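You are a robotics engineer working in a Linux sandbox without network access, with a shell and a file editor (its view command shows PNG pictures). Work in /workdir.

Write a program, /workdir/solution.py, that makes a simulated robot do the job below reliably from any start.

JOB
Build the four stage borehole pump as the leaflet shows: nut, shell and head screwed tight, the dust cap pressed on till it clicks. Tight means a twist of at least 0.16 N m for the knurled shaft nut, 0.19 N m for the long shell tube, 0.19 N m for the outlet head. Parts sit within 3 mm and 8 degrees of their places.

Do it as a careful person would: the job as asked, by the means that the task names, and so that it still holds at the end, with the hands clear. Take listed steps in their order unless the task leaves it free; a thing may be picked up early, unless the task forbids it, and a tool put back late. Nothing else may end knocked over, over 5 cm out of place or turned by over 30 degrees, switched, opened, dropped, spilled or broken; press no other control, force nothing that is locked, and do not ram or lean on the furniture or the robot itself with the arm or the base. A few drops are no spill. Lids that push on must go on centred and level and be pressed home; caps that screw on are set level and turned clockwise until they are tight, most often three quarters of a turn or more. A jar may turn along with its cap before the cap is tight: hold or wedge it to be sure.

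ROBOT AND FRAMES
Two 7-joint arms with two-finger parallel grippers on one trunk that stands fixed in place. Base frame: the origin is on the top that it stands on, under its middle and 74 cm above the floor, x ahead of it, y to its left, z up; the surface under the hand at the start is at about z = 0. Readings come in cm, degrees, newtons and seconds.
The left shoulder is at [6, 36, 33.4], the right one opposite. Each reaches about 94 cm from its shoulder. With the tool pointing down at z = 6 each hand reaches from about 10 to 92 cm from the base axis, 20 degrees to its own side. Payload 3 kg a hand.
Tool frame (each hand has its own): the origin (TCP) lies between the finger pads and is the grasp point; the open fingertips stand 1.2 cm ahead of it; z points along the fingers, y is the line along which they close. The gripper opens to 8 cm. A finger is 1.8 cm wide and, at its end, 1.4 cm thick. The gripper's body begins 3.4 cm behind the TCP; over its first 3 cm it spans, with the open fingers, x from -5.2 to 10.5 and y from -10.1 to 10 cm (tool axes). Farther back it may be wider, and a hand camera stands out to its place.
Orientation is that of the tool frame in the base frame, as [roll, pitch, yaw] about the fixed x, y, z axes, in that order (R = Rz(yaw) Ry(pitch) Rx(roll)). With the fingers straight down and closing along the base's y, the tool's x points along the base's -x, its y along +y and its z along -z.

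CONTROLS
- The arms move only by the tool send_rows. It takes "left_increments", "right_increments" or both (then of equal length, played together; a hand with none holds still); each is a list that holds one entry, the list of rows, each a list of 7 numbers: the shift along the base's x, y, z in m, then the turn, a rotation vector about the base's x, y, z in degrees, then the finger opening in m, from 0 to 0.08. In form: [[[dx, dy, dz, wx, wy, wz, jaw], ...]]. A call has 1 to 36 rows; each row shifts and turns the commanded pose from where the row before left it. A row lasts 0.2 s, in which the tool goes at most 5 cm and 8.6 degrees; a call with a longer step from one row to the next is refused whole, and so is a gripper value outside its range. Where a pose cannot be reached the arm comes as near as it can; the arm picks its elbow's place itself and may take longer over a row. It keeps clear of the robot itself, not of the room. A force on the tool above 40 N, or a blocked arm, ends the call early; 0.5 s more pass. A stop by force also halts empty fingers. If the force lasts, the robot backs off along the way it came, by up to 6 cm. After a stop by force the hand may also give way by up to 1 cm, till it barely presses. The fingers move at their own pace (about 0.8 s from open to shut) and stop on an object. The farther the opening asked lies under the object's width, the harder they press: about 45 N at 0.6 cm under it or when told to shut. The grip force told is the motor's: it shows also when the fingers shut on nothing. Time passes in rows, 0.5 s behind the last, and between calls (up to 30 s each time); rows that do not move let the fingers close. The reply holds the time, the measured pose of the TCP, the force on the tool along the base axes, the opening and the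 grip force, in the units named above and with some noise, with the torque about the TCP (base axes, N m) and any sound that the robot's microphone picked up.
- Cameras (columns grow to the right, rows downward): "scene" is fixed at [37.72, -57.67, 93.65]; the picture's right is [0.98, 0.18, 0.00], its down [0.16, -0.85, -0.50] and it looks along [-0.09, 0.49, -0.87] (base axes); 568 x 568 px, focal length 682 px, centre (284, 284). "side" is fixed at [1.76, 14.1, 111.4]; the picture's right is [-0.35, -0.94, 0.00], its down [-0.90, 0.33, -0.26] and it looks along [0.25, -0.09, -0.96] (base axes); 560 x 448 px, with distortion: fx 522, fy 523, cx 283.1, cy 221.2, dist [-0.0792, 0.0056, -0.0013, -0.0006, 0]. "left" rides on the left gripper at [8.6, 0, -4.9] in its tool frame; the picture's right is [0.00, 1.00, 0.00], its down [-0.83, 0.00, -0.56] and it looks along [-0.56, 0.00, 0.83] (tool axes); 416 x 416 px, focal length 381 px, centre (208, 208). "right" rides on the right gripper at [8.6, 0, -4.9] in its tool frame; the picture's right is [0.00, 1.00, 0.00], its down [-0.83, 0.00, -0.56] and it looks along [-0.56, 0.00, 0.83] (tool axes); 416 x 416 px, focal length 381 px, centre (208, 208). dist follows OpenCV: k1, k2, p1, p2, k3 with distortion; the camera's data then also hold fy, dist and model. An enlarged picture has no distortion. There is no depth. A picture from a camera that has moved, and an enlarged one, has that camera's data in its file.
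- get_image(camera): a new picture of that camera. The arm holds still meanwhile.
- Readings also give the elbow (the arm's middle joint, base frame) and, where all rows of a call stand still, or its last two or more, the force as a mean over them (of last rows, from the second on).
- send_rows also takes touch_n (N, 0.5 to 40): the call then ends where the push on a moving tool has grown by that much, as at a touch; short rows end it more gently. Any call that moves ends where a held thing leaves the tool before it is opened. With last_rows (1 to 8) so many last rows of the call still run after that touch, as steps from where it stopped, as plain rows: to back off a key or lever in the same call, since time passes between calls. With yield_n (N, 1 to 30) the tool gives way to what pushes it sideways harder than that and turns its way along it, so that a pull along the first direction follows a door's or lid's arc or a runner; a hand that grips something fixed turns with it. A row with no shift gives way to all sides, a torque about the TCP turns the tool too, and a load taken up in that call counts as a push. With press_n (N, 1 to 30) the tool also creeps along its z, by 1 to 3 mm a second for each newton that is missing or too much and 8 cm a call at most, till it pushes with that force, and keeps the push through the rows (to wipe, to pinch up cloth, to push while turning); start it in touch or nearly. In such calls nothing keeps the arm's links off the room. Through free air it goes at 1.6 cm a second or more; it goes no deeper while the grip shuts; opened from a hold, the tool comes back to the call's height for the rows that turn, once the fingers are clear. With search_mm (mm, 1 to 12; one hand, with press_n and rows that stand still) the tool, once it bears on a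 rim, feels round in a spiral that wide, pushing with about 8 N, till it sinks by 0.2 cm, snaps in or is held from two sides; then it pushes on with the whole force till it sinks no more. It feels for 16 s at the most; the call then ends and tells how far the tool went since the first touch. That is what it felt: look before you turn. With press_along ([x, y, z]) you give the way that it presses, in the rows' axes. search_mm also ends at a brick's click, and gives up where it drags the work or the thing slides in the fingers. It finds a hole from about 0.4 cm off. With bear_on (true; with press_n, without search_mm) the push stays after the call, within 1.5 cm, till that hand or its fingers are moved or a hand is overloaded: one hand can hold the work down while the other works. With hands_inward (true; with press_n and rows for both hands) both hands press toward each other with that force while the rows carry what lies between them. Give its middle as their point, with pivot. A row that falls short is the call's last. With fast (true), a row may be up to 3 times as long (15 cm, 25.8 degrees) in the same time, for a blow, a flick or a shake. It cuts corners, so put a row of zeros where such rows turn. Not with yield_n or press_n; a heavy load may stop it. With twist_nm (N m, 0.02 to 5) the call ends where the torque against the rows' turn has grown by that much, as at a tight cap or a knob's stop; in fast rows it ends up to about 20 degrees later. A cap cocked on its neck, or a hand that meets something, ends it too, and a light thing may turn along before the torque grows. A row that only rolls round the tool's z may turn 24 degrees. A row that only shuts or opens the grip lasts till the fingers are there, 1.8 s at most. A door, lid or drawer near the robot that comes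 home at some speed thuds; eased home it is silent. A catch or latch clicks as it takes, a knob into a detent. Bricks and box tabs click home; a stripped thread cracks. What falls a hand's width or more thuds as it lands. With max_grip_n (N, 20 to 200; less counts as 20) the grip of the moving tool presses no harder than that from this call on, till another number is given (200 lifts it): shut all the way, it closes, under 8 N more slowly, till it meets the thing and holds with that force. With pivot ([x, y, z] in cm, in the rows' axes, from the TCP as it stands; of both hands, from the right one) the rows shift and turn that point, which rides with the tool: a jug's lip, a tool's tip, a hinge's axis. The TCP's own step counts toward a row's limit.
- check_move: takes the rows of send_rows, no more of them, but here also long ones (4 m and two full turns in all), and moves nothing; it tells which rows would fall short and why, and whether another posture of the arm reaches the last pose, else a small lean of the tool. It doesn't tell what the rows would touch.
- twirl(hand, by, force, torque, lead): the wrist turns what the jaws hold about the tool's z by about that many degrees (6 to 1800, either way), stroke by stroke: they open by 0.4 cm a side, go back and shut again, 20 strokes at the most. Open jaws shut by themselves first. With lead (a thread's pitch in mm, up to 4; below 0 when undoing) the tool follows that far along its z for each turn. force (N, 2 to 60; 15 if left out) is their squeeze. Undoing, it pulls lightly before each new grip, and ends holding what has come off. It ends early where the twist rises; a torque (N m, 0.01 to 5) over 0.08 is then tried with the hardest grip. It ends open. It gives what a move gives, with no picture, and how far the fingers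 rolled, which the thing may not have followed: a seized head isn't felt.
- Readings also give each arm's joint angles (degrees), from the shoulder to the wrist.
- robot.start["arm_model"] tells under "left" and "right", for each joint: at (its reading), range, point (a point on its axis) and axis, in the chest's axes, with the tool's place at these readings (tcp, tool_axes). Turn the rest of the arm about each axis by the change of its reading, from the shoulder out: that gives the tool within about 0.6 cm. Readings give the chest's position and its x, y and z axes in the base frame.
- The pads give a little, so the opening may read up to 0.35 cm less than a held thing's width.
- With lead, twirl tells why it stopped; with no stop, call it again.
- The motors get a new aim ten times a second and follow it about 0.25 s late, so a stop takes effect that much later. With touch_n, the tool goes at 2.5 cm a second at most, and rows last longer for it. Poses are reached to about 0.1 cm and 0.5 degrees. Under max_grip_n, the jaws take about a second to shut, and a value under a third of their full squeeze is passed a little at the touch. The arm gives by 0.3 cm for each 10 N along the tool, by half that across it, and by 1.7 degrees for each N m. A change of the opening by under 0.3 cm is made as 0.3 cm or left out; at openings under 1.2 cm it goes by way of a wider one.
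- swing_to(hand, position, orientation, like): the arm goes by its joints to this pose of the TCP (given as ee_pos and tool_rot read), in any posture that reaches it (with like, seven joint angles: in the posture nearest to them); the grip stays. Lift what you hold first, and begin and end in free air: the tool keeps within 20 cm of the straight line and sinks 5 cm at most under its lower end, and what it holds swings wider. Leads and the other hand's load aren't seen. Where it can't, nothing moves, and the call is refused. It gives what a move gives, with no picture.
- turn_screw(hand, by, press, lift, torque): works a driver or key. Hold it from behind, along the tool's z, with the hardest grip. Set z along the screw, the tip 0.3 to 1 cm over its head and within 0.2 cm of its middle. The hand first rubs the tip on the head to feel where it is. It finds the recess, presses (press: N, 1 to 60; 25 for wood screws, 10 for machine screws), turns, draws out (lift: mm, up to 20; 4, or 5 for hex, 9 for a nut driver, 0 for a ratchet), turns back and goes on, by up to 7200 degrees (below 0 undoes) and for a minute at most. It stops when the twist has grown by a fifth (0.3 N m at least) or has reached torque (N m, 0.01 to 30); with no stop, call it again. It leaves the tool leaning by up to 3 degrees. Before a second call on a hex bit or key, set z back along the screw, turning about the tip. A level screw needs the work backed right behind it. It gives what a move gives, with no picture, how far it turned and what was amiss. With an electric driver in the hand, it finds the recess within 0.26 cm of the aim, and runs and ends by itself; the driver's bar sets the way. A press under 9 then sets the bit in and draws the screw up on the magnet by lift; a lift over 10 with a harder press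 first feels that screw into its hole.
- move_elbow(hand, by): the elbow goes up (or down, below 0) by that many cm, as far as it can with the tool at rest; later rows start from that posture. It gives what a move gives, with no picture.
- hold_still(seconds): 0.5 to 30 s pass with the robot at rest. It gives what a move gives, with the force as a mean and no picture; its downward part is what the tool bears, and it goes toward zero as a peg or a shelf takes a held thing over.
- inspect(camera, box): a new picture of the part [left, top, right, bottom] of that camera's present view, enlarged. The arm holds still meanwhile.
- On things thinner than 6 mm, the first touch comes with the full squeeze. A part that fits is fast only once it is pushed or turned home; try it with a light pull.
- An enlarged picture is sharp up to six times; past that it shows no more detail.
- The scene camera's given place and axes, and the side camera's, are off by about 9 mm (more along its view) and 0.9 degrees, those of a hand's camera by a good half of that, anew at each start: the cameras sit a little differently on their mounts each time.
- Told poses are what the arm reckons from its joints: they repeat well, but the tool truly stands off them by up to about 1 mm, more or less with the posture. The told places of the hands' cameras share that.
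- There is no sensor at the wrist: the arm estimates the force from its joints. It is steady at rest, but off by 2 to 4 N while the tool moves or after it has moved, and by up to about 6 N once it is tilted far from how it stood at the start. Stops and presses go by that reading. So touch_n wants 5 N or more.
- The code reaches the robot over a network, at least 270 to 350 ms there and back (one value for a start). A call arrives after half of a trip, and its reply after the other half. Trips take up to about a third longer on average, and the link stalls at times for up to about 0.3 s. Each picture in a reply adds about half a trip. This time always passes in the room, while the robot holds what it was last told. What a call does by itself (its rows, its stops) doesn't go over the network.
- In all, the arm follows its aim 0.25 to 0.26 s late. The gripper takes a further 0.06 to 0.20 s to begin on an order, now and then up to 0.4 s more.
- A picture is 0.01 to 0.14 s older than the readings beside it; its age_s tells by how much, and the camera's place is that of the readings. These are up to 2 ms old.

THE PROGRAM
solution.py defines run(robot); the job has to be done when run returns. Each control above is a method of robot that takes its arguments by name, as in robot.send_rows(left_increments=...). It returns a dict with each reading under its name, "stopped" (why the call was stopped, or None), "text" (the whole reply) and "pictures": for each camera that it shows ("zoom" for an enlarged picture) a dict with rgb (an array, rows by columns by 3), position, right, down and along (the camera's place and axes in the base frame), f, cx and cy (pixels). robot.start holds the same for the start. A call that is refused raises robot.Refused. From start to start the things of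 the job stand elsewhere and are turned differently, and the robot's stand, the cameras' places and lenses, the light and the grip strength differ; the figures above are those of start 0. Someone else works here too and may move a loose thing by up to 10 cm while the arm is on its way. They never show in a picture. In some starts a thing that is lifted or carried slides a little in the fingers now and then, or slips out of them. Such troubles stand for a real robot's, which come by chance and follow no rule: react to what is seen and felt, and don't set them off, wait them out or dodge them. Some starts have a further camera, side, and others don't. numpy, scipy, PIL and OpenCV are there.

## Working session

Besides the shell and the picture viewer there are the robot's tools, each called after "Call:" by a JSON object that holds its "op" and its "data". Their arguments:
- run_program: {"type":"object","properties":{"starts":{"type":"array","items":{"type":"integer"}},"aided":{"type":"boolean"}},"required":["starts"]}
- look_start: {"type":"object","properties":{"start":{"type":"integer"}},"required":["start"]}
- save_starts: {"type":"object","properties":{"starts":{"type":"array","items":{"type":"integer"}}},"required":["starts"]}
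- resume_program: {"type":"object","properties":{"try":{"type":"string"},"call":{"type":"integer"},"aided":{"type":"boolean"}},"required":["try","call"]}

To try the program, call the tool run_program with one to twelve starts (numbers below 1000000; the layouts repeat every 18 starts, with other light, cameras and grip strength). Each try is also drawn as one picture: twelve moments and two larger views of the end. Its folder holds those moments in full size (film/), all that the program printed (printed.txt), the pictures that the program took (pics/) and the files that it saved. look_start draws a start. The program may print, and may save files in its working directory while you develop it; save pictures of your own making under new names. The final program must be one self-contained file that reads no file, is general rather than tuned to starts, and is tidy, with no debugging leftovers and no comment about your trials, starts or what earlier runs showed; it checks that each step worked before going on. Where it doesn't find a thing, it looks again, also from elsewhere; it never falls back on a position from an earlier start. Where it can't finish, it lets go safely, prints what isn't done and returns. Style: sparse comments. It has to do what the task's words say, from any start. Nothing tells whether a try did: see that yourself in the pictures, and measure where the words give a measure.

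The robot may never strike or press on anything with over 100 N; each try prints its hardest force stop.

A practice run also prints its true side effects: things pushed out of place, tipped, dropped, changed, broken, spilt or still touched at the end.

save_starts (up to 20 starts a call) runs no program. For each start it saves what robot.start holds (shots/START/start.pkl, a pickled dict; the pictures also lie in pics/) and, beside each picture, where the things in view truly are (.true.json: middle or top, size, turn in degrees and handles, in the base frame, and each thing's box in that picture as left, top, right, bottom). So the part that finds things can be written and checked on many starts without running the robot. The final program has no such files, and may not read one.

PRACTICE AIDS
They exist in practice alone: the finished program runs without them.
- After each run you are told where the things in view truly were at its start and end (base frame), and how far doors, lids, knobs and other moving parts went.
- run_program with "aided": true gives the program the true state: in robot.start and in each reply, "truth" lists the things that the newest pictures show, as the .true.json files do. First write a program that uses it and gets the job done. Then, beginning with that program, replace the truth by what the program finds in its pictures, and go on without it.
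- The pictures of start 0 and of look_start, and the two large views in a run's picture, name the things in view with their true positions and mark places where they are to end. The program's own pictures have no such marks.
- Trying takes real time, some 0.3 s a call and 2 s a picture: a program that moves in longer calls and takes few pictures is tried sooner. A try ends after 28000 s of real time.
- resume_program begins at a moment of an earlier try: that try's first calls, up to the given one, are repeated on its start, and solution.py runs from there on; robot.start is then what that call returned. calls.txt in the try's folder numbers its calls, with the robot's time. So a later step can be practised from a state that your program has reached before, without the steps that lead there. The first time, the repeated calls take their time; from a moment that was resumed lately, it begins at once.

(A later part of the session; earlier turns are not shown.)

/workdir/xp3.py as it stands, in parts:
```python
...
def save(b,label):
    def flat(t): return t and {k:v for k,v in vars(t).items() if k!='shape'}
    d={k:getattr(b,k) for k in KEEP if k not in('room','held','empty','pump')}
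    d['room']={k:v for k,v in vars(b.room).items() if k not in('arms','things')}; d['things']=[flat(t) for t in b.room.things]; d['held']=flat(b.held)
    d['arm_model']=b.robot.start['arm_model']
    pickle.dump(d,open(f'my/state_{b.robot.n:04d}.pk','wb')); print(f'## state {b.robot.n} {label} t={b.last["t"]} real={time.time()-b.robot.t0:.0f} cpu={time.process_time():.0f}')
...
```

```bash
cd /workdir && cat src/j_job.py
```

```text
# ---------------------------------------------------------------- the job

STACK = ([('sleeve', 3.0)] + [(kind, SEAT + rise + STAGE * stage) for stage in range(4)
                              for kind, rise in (('bowl', 0), ('impeller', 0.5), ('diffuser', 1.4))] + [('bearing', SEAT + 4 * STAGE)])
# The height of the foot where the thread begins and where it ends, the pitch in mm, and the twist in N m to turn it with.
THREADS = {'nut': (17.8, 17.05, 1.25, 0.22), 'tube': (6.4, 5.9, 1.5, 0.3), 'head': (19.0, 18.5, 1.5, 0.3)}
CAP_SEAT, CAP_PUSHES = 22.2, (16, 23, 30)
ORDER = STACK + [(kind, thread[1]) for kind, thread in THREADS.items()] + [('valve', 19.3), ('cap', CAP_SEAT)]


class Fitter(Hands):
    def __init__(self, robot):
        super().__init__(robot)
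        self.axis = self.yaw = None
        self.reversals = 0

    def note(self, fitted):
        self.fitted = fitted
        self.pump = pump_shape(fitted, self.phase)
        x, y, _ = self.base[self.hand]
        self.room.pump = self.room.pump[:2] + [(x, y, SHAPES[kind].radius + 0.1, z + SHAPES[kind].height) for kind, z in fitted[-3:]]

    def pump_sight(self, picture, *covers):
        return sight(picture, self.pump, lambda x: (self.base[self.hand] + x[:3], turn([0, 0, self.base_yaw])), *covers)

    def on_axis(self, height):
        return self.pose_for(self.axis + height * UP, self.yaw)

    def height(self):
        """How high the held part's foot is."""
        p, R = self.pose(self.hand)
        return (p + R @ self.held.p - self.axis)[2]

    def align(self):
        """Looks at the held part and the pump, and holds the one just over the other; tells whether it was seen well."""
        hand, thing = self.hand, self.held
        picture = self.snap(hand)
        if not self.in_hand(picture):
            return False
        p, R = picture.tool
        edges = self.pump_sight(picture, (thing.shape, p + R @ thing.p, R @ thing.R))
        shift, support = fit([edges], np.zeros(3), [0.06, 0.06, 0.02], (0.12, 0.08, 0.05, 0.03))
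        print('pump', shift.round(2), round(support, 2))  # dev
        self.axis = self.base[hand] + shift * (support > 0.25) + picture.drift
        p, R = self.on_axis(self.pump.height + 0.5)
        if self.line(hand, p, R):
            return False
        self.trim(hand, p, R)
        return True

    def sink(self, height, step=0.2):
        """Lowers the held part's foot to a height; tells whether something stopped it."""
        hand = self.hand
        return self.line(hand, self.aim[hand][0] - (self.height() - height) * UP, step=step, touch_n=7)

    def rise(self, height):
        hand = self.hand
        return self.line(hand, self.aim[hand][0] + (height - self.height()) * UP, step=1.0, touch_n=15)

    def feel_down(self, goal, engaged):
        """Lowers the held part towards goal, working it past edges that it catches on above engaged."""
        hand, thing = self.hand, self.held
        twists, before = [5, -5, 11, -11, 18, -18, 26], np.inf
        for _ in range(11):
            self.sink(goal, 0.25)
            height = self.height()
            print('sunk', thing.kind, 'goal', round(goal, 2), 'at', round(height, 2), bool(self.last['stopped']))  # dev
            if height < engaged or not self.holds():
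                break
            self.rise(height + 0.3)
            if thing.kind == 'impeller' and abs(height - HEX_TOP) < 0.4 and twists:
                p, R = self.on_axis(height + 0.3)
                about, foot = turn([0, 0, twists.pop(0)]), self.axis + (height + 0.3) * UP
                self.line(hand, foot + about @ (p - foot), about @ R)
            elif height > before - 0.2:
                self.rows(hand, [np.zeros(6)] * 2, press_n=8, search_mm=3, press_along=[0, 0, -1])
                print('searched to', round(self.height(), 2))  # dev
                if self.height() < goal - 0.2:
                    self.rise(goal)
                if not engaged < self.height() < height - 0.2:
                    break
            before = height
        return self.holds() and self.height() < engaged

    def way_down(self, top, low):
        return self.way_to(lambda yaw: self.pose_for(self.base[self.hand] + low * UP, yaw), top - low, True)

    def at_pump(self):
        return np.hypot(*(self.pose(self.hand)[0] - self.base[self.hand])[:2]) < 7

    def threaded(self):
        """Whether the held part is on the pump's axis and under its top."""
        p, R = self.pose(self.hand)
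        x, y, z = p + R @ self.held.p - self.base[self.hand]
        return np.hypot(x, y) < 0.9 and z < self.pump.height

    def insert(self, kind, leans, depths):
        """Fetches a part and lowers it into the pump; depths() gives the height to go for and that which has to be passed.
        Tells whether the part is still in hand there."""
        for _ in range(7):
            self.fetch(kind, leans)
            top = self.pump.height + 2
            way = self.way_down(top, depths()[0])
            if way and self.carry(way[2]):
                self.axis, self.yaw = self.base[self.hand], way[1]
                for _ in range(2):
                    if not self.align():
                        break
                    if self.feel_down(*depths()):
                        return True
                    if not self.holds():
                        break
                    self.rise(top)
            if self.holds():
                self.set_down()
            elif self.at_pump():
                print(f'The {kind} slipped out at the pump.')
                self.withdraw()
                return False
            else:
                self.search(kind, self.give_up())
        raise Trouble(f'the {kind} does not go in')

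    def withdraw(self):
        hand, height = self.hand, self.height()
        top = max(self.pump.height, height + self.held.shape.height)
        self.let_go(opening_for(self.span) - 0.6)
        self.line(hand, self.aim[hand][0] + (top + 2 - height) * UP)

    def measure(self, kind, low, high):
        """Looks from two sides for a part on the pump with its foot between two heights.
        Returns where the foot is from the base, the part's tilt and how well the pictures bear that out."""
        hand, shape = self.hand, SHAPES[kind]
        base, upright = self.base[hand], turn([0, 0, self.base_yaw + self.phase])
        self.room.pump.append((*base[:2], shape.radius + 0.1, high + shape.height))
        pictures = self.two_views(hand, base + (low + high + shape.height) / 2 * UP, max(17, self.pump.height - low + 13),
                                  (48, 56), max(5.5, (high - low + shape.height) / 2 + 2))

        def fitted(height):
            def pose(x):
                R = turn([x[6], x[7], 0]) @ upright @ turn([0, 0, x[8]])
                return base + height * UP + x[:3] + x[3:6] + (UP - R[:, 2]) * shape.height / 2, R

            own = [sight(picture, shape, pose, (self.pump, base, np.eye(3))) for picture in pictures]
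            rest = [self.pump_sight(picture, (shape, *pose(np.zeros(9)))) for picture in pictures]
            x, _ = fit(own + rest, np.zeros(9), [0.06, 0.06, 0.03, 0.4, 0.4, 0.4, 6, 6, 8], (0.2, 0.12, 0.07, 0.04, 0.03))
            return height * UP + x[3:6], np.hypot(x[6], x[7]), np.concatenate([edges.support for edges in own] + [[0]]).mean()

        foot, tilt, support = max(map(fitted, np.arange(low, high + 0.1, 0.5)), key=lambda result: result[2])
        print('measured', kind, (foot - low * UP).round(2), round(tilt, 1), round(support, 2))  # dev
        return foot, tilt, support

    def confirm(self, kind, seat):
        """Checks in pictures that a part sits in its place, and then counts it as fitted."""
        for _ in range(2):
            foot, tilt, support = self.measure(kind, seat, seat)
            if support > 0.42 and np.linalg.norm(foot - seat * UP) < 0.25 and tilt < 6:
                self.note(self.fitted + [(kind, seat)])
                return True
        print(f'The {kind} does not sit right.')
        return False

    def lowest(self, height):
        """How near to a height the held part's foot can be brought: the shaft's tip must not meet the hand."""
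        for z in np.arange(SHAFT_TOP, height, -0.1):
            p, R = self.pose_for((z - 0.1) * UP, 0)
            if post_gaps(placed(HAND_BALLS, p, R), [(0, 0, 0.5, SHAFT_TOP)]).min() < 0.05:
                return z
        return height

    def reach_for(self, kind, height):
        """Lowers the open fingers round a part on the pump."""
        hand, self.span = self.hand, GRIPS[kind][0]
        self.grip(hand, opening_for(self.span))
        for lean in (0, 45, 52):
            self.held = thing = Thing(kind, np.zeros(3))
            p, R = grasp_pose(thing, 0, lean)
            thing.p, thing.R = -p @ R, R.T
            low, top = self.lowest(height), max(self.pump.height, height + thing.shape.height) + 2
            way = self.way_down(top, low) if low < height + 0.9 else None
            if way:
                self.travel(hand, way[2])
                self.axis, self.yaw = self.base[hand], way[1]
                self.line(hand, *self.on_axis(top))
                self.sink(low, 0.4)
                return
        self.held = None
        raise Trouble(f'no way to take the {kind} off the pump')

    def lift_off(self):
        """Puts the part that the fingers are round back on the bench."""
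        hand, kind = self.hand, self.held.kind
        self.grip(hand, 0, max_grip_n=200)
        if self.holds() and self.rise(self.pump.height + 2) and self.holds():
            raise Trouble(f'the {kind} sticks on the pump')
        if self.holds():
            self.note(self.fitted)
            self.load[hand] = self.held.balls()
            self.set_down()
        else:
            self.withdraw()

    def reclaim(self, kind, seat, may_stay=False):
        """Gets a part that has gone amiss at the pump back among those on the bench, unless it is in its place and may stay."""
        for _ in range(3):
            foot, tilt, support = self.measure(kind, seat, self.pump.height + 0.5)
            if support < 0.38:
                break
            stays = may_stay and tilt < 6 and foot[2] < (THREADS[kind][0] - 0.15 if kind in THREADS else seat + 0.2)
            if stays and kind not in THREADS and self.confirm(kind, seat):
                return
            self.reach_for(kind, foot[2])
            if stays and kind in THREADS and self.tighten(kind):
                return
            self.lift_off()
            if not self.missing()[kind]:
                return
        self.search(kind, self.base[self.hand])
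        self.note(self.fitted)

    def put_on(self, kind, leans, seat, depths):
        for _ in range(4):
            if self.insert(kind, leans, depths):
                self.withdraw()
            if not self.confirm(kind, seat):
                self.reclaim(kind, seat, True)
            if (kind, seat) in self.fitted:
                return
        raise Trouble(f'the {kind} does not sit in its place')

    def thread_on(self, kind, seat):
        def depths():
            low = self.lowest(seat + (0.9 if kind == 'impeller' else 0.35))
            return low, max(low + 0.3, HEX_TOP - 0.7) if kind == 'impeller' else low + 0.3

        leans = STEEP if kind == 'impeller' or seat > 13 else DEEP if seat < 11.5 else dict.fromkeys(STEEP, 3.0) | DEEP
        self.put_on(kind, leans, seat, depths)

    def centre_hand(self):
        """Opens the fingers a little and puts the tool's own axis on the pump's."""
        hand, thing = self.hand, self.held
        p, R = self.pose(hand)
        self.aim[hand] = p, R
        self.grip(hand, self.span + 1.2)
        thing.p, thing.R = thing.p * [0, 0, 1], np.diag([-1.0, 1.0, -1.0])
        p, R = np.r_[self.axis[:2], p[2]], downward(yaw_of(R))
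        self.line(hand, p, R)
        self.trim(hand, p, R)

    def withstands(self):
        """Whether the part bears a firm twist, which is read against the same turn with open fingers."""
        hand = self.hand

        def nudge():
            self.rows(hand, [np.r_[0, 0, 0, 0, 0, -1.0]] * 2)
            return self.twist(hand)

        free, peak = [nudge(), nudge()], -np.inf
        self.grip(hand, 0, max_grip_n=200)
        for _ in range(6):
            peak = max(peak, nudge())
            if peak > np.mean(free) + 0.45:
                break
        self.grip(hand, self.span + 1.2)
        free += [self.twist(hand), nudge()]
        print('withstands', peak, free)  # dev
        return peak > np.mean(free) + 0.26

    def tighten(self, kind):
        """Screws the held part down; tells whether it got tight."""
        _, seat, lead, torque = THREADS[kind]
        for _ in range(8):
            self.centre_hand()
            left = np.clip((self.height() - seat) / lead * 3600 + 360, 360, 1080)
            reply = self.call('twirl', hand=self.hand, by=float(left), force=20, torque=torque, lead=lead)
            self.aim[self.hand] = self.pose(self.hand)
            print('twirled', kind, round(self.height(), 2))  # dev
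            if (reply['stopped'] or 'twist' in reply['text'] or self.height() < seat - 0.2) and self.withstands():
                self.withdraw()
                if not self.confirm(kind, seat):
                    raise Trouble(f'the {kind} is tight, but not in its place')
                return True
            if self.height() < seat - 0.35:
                break
        return False

    def set_on_thread(self, kind):
        start, seat = THREADS[kind][:2]
        for _ in range(4):
            if self.insert(kind, LEVEL, lambda: (start - 0.9, start + 0.25)):
                return
            self.reclaim(kind, seat)
        raise Trouble(f'the {kind} keeps slipping')

    def screw_on(self, kind):
        self.set_on_thread(kind)
        if not self.tighten(kind):
            raise Trouble(f'the {kind} does not get tight')

    def unscrew_tube(self):
        hand, (_, seat, lead, _) = self.hand, THREADS['tube']
        self.reach_for('tube', seat)
        for _ in range(4):
            self.centre_hand()
            self.call('twirl', hand=hand, by=-1260, force=25, torque=1.5, lead=-lead)
            self.aim[hand] = self.pose(hand)
            self.grip(hand, 0, max_grip_n=200)
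            if not self.rise(self.height() + 1) and self.holds():
                break
        else:
            raise Trouble('the tube does not come off')
        self.note(self.fitted[:-1])
        self.lift_off()

    def fit_head(self):
        """Only one end of the tube takes the head, and both look alike: where the head sinks in flush, the tube is reversed."""
        start, flush = THREADS['head'][:2]
        self.set_on_thread('head')
        if self.height() > (start + flush) / 2:
            if self.tighten('head'):
                return
            self.sink(flush)
        print('The tube has to be reversed.')
        self.lift_off()
        if self.missing()['head']:
            self.reclaim('head', flush)
        self.reversals += 1
        if self.reversals > 4:
            raise Trouble('the head finds no thread in the tube')
        self.unscrew_tube()
        if self.missing()['tube']:
            self.reclaim('tube', THREADS['tube'][1])
        self.fetch('tube', BACKWARD)
        self.set_down(90)

    def press_cap(self):
        before = len(self.events)

        def clicked():
            return any('snap' in event or 'click' in event for event in self.events[before:])

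        for _ in range(4):
            if self.insert('cap', LEVEL, lambda: (CAP_SEAT - 0.3, CAP_SEAT + 0.45)):
                for force in CAP_PUSHES:
                    if not clicked():
                        self.rows(self.hand, [np.zeros(6)] * 8, press_n=force)
                if not clicked():
                    self.line(self.hand, self.aim[self.hand][0] - 1.3 * UP, step=0.1)
                    self.rise(self.height() + 0.05)
                self.withdraw()
            if clicked() and self.confirm('cap', CAP_SEAT):
                return
            self.reclaim('cap', CAP_SEAT)
        raise Trouble('the cap does not click on')

    def fit_next(self):
        kind, seat = ORDER[len(self.fitted)]
        if self.missing()[kind]:
            self.reclaim(kind, seat, kind != 'cap')
        elif self.missing():
            self.search(next(iter(self.missing())))
        elif kind == 'head':
            self.fit_head()
        elif kind in THREADS:
            self.screw_on(kind)
        elif kind == 'valve':
            self.put_on(kind, LEVEL, seat, lambda: (seat + 0.5, seat + 1))
        elif kind == 'cap':
            self.press_cap()
        else:
            self.thread_on(kind, seat)

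    def lower_in_place(self):
        hand, (p, _) = self.hand, self.aim[self.hand]
        self.line(hand, p * [1, 1, 0], step=0.4, touch_n=6)
        self.let_go(opening_for(self.span))
        self.line(hand, p, step=1.0, touch_n=9)

    def free_hand(self):
        """Leaves what is held on the pump or the bench."""
        if self.held and self.threaded():
            self.withdraw()
        elif self.held and self.holds():
            try:
                self.set_down()
            except Trouble:
                if self.held:
                    self.lower_in_place()
        self.held = self.load[self.hand] = None

    def build(self):
        self.look_round()
        self.note([])
        setbacks = 0
        while len(self.fitted) < len(ORDER):
            try:
                self.fit_next()
            except Trouble as trouble:
                setbacks += 1
                if setbacks > 3:
                    raise
                print(f'Trying again: {trouble}.')
                self.free_hand()

    def retire(self):
        self.free_hand()
        for hand in (self.hand, HANDS[self.hand == 'left']):
            self.park(hand)


def run(robot):
    fitter = Fitter(robot)
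    for step in (fitter.build, fitter.retire):
        try:
            step()
        except Exception as trouble:
            print(f'Stopped: {trouble}.')
            import traceback; traceback.print_exc(limit=-4, file=__import__('sys').stdout)  # dev
    left = [kind for kind, _ in ORDER[len(fitter.fitted):]]
    print('Not fitted: ' + ', '.join(left) + '.' if left else 'The pump is built.')
```

```bash
cd /workdir && python3 - <<'E'
from PIL import Image, ImageDraw
import glob
W=400
sheet=Image.new('RGB',(W*4,W*3))
for i,s in enumerate(range(218,230)):
    fs=sorted(glob.glob(f'runs/058_start{s}/pics/*_zoom.png'), key=lambda f:int(f.split('/')[-1].split('_')[0]))
    im=Image.open(fs[-1]).convert('RGB').resize((W,W))
    ImageDraw.Draw(im).text((5,5),f'{s} {fs[-1].split("/")[-1]} of {len(fs)}',fill=(255,255,0))
    sheet.paste(im,((i%4)*W,(i//4)*W))
    print(s,len(glob.glob(f'runs/058_start{s}/pics/*.png')),fs[-1])
sheet.save('/tmp/ends.png')
E
```

```text
218 121 runs/058_start218/pics/1015_zoom.png
219 105 runs/058_start219/pics/755_zoom.png
220 106 runs/058_start220/pics/788_zoom.png
221 121 runs/058_start221/pics/965_zoom.png
222 99 runs/058_start222/pics/726_zoom.png
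223 102 runs/058_start223/pics/778_zoom.png
224 122 runs/058_start224/pics/1028_zoom.png
225 128 runs/058_start225/pics/911_zoom.png
226 125 runs/058_start226/pics/960_zoom.png
227 141 runs/058_start227/pics/1073_zoom.png
228 122 runs/058_start228/pics/976_zoom.png
229 121 runs/058_start229/pics/959_zoom.png
```

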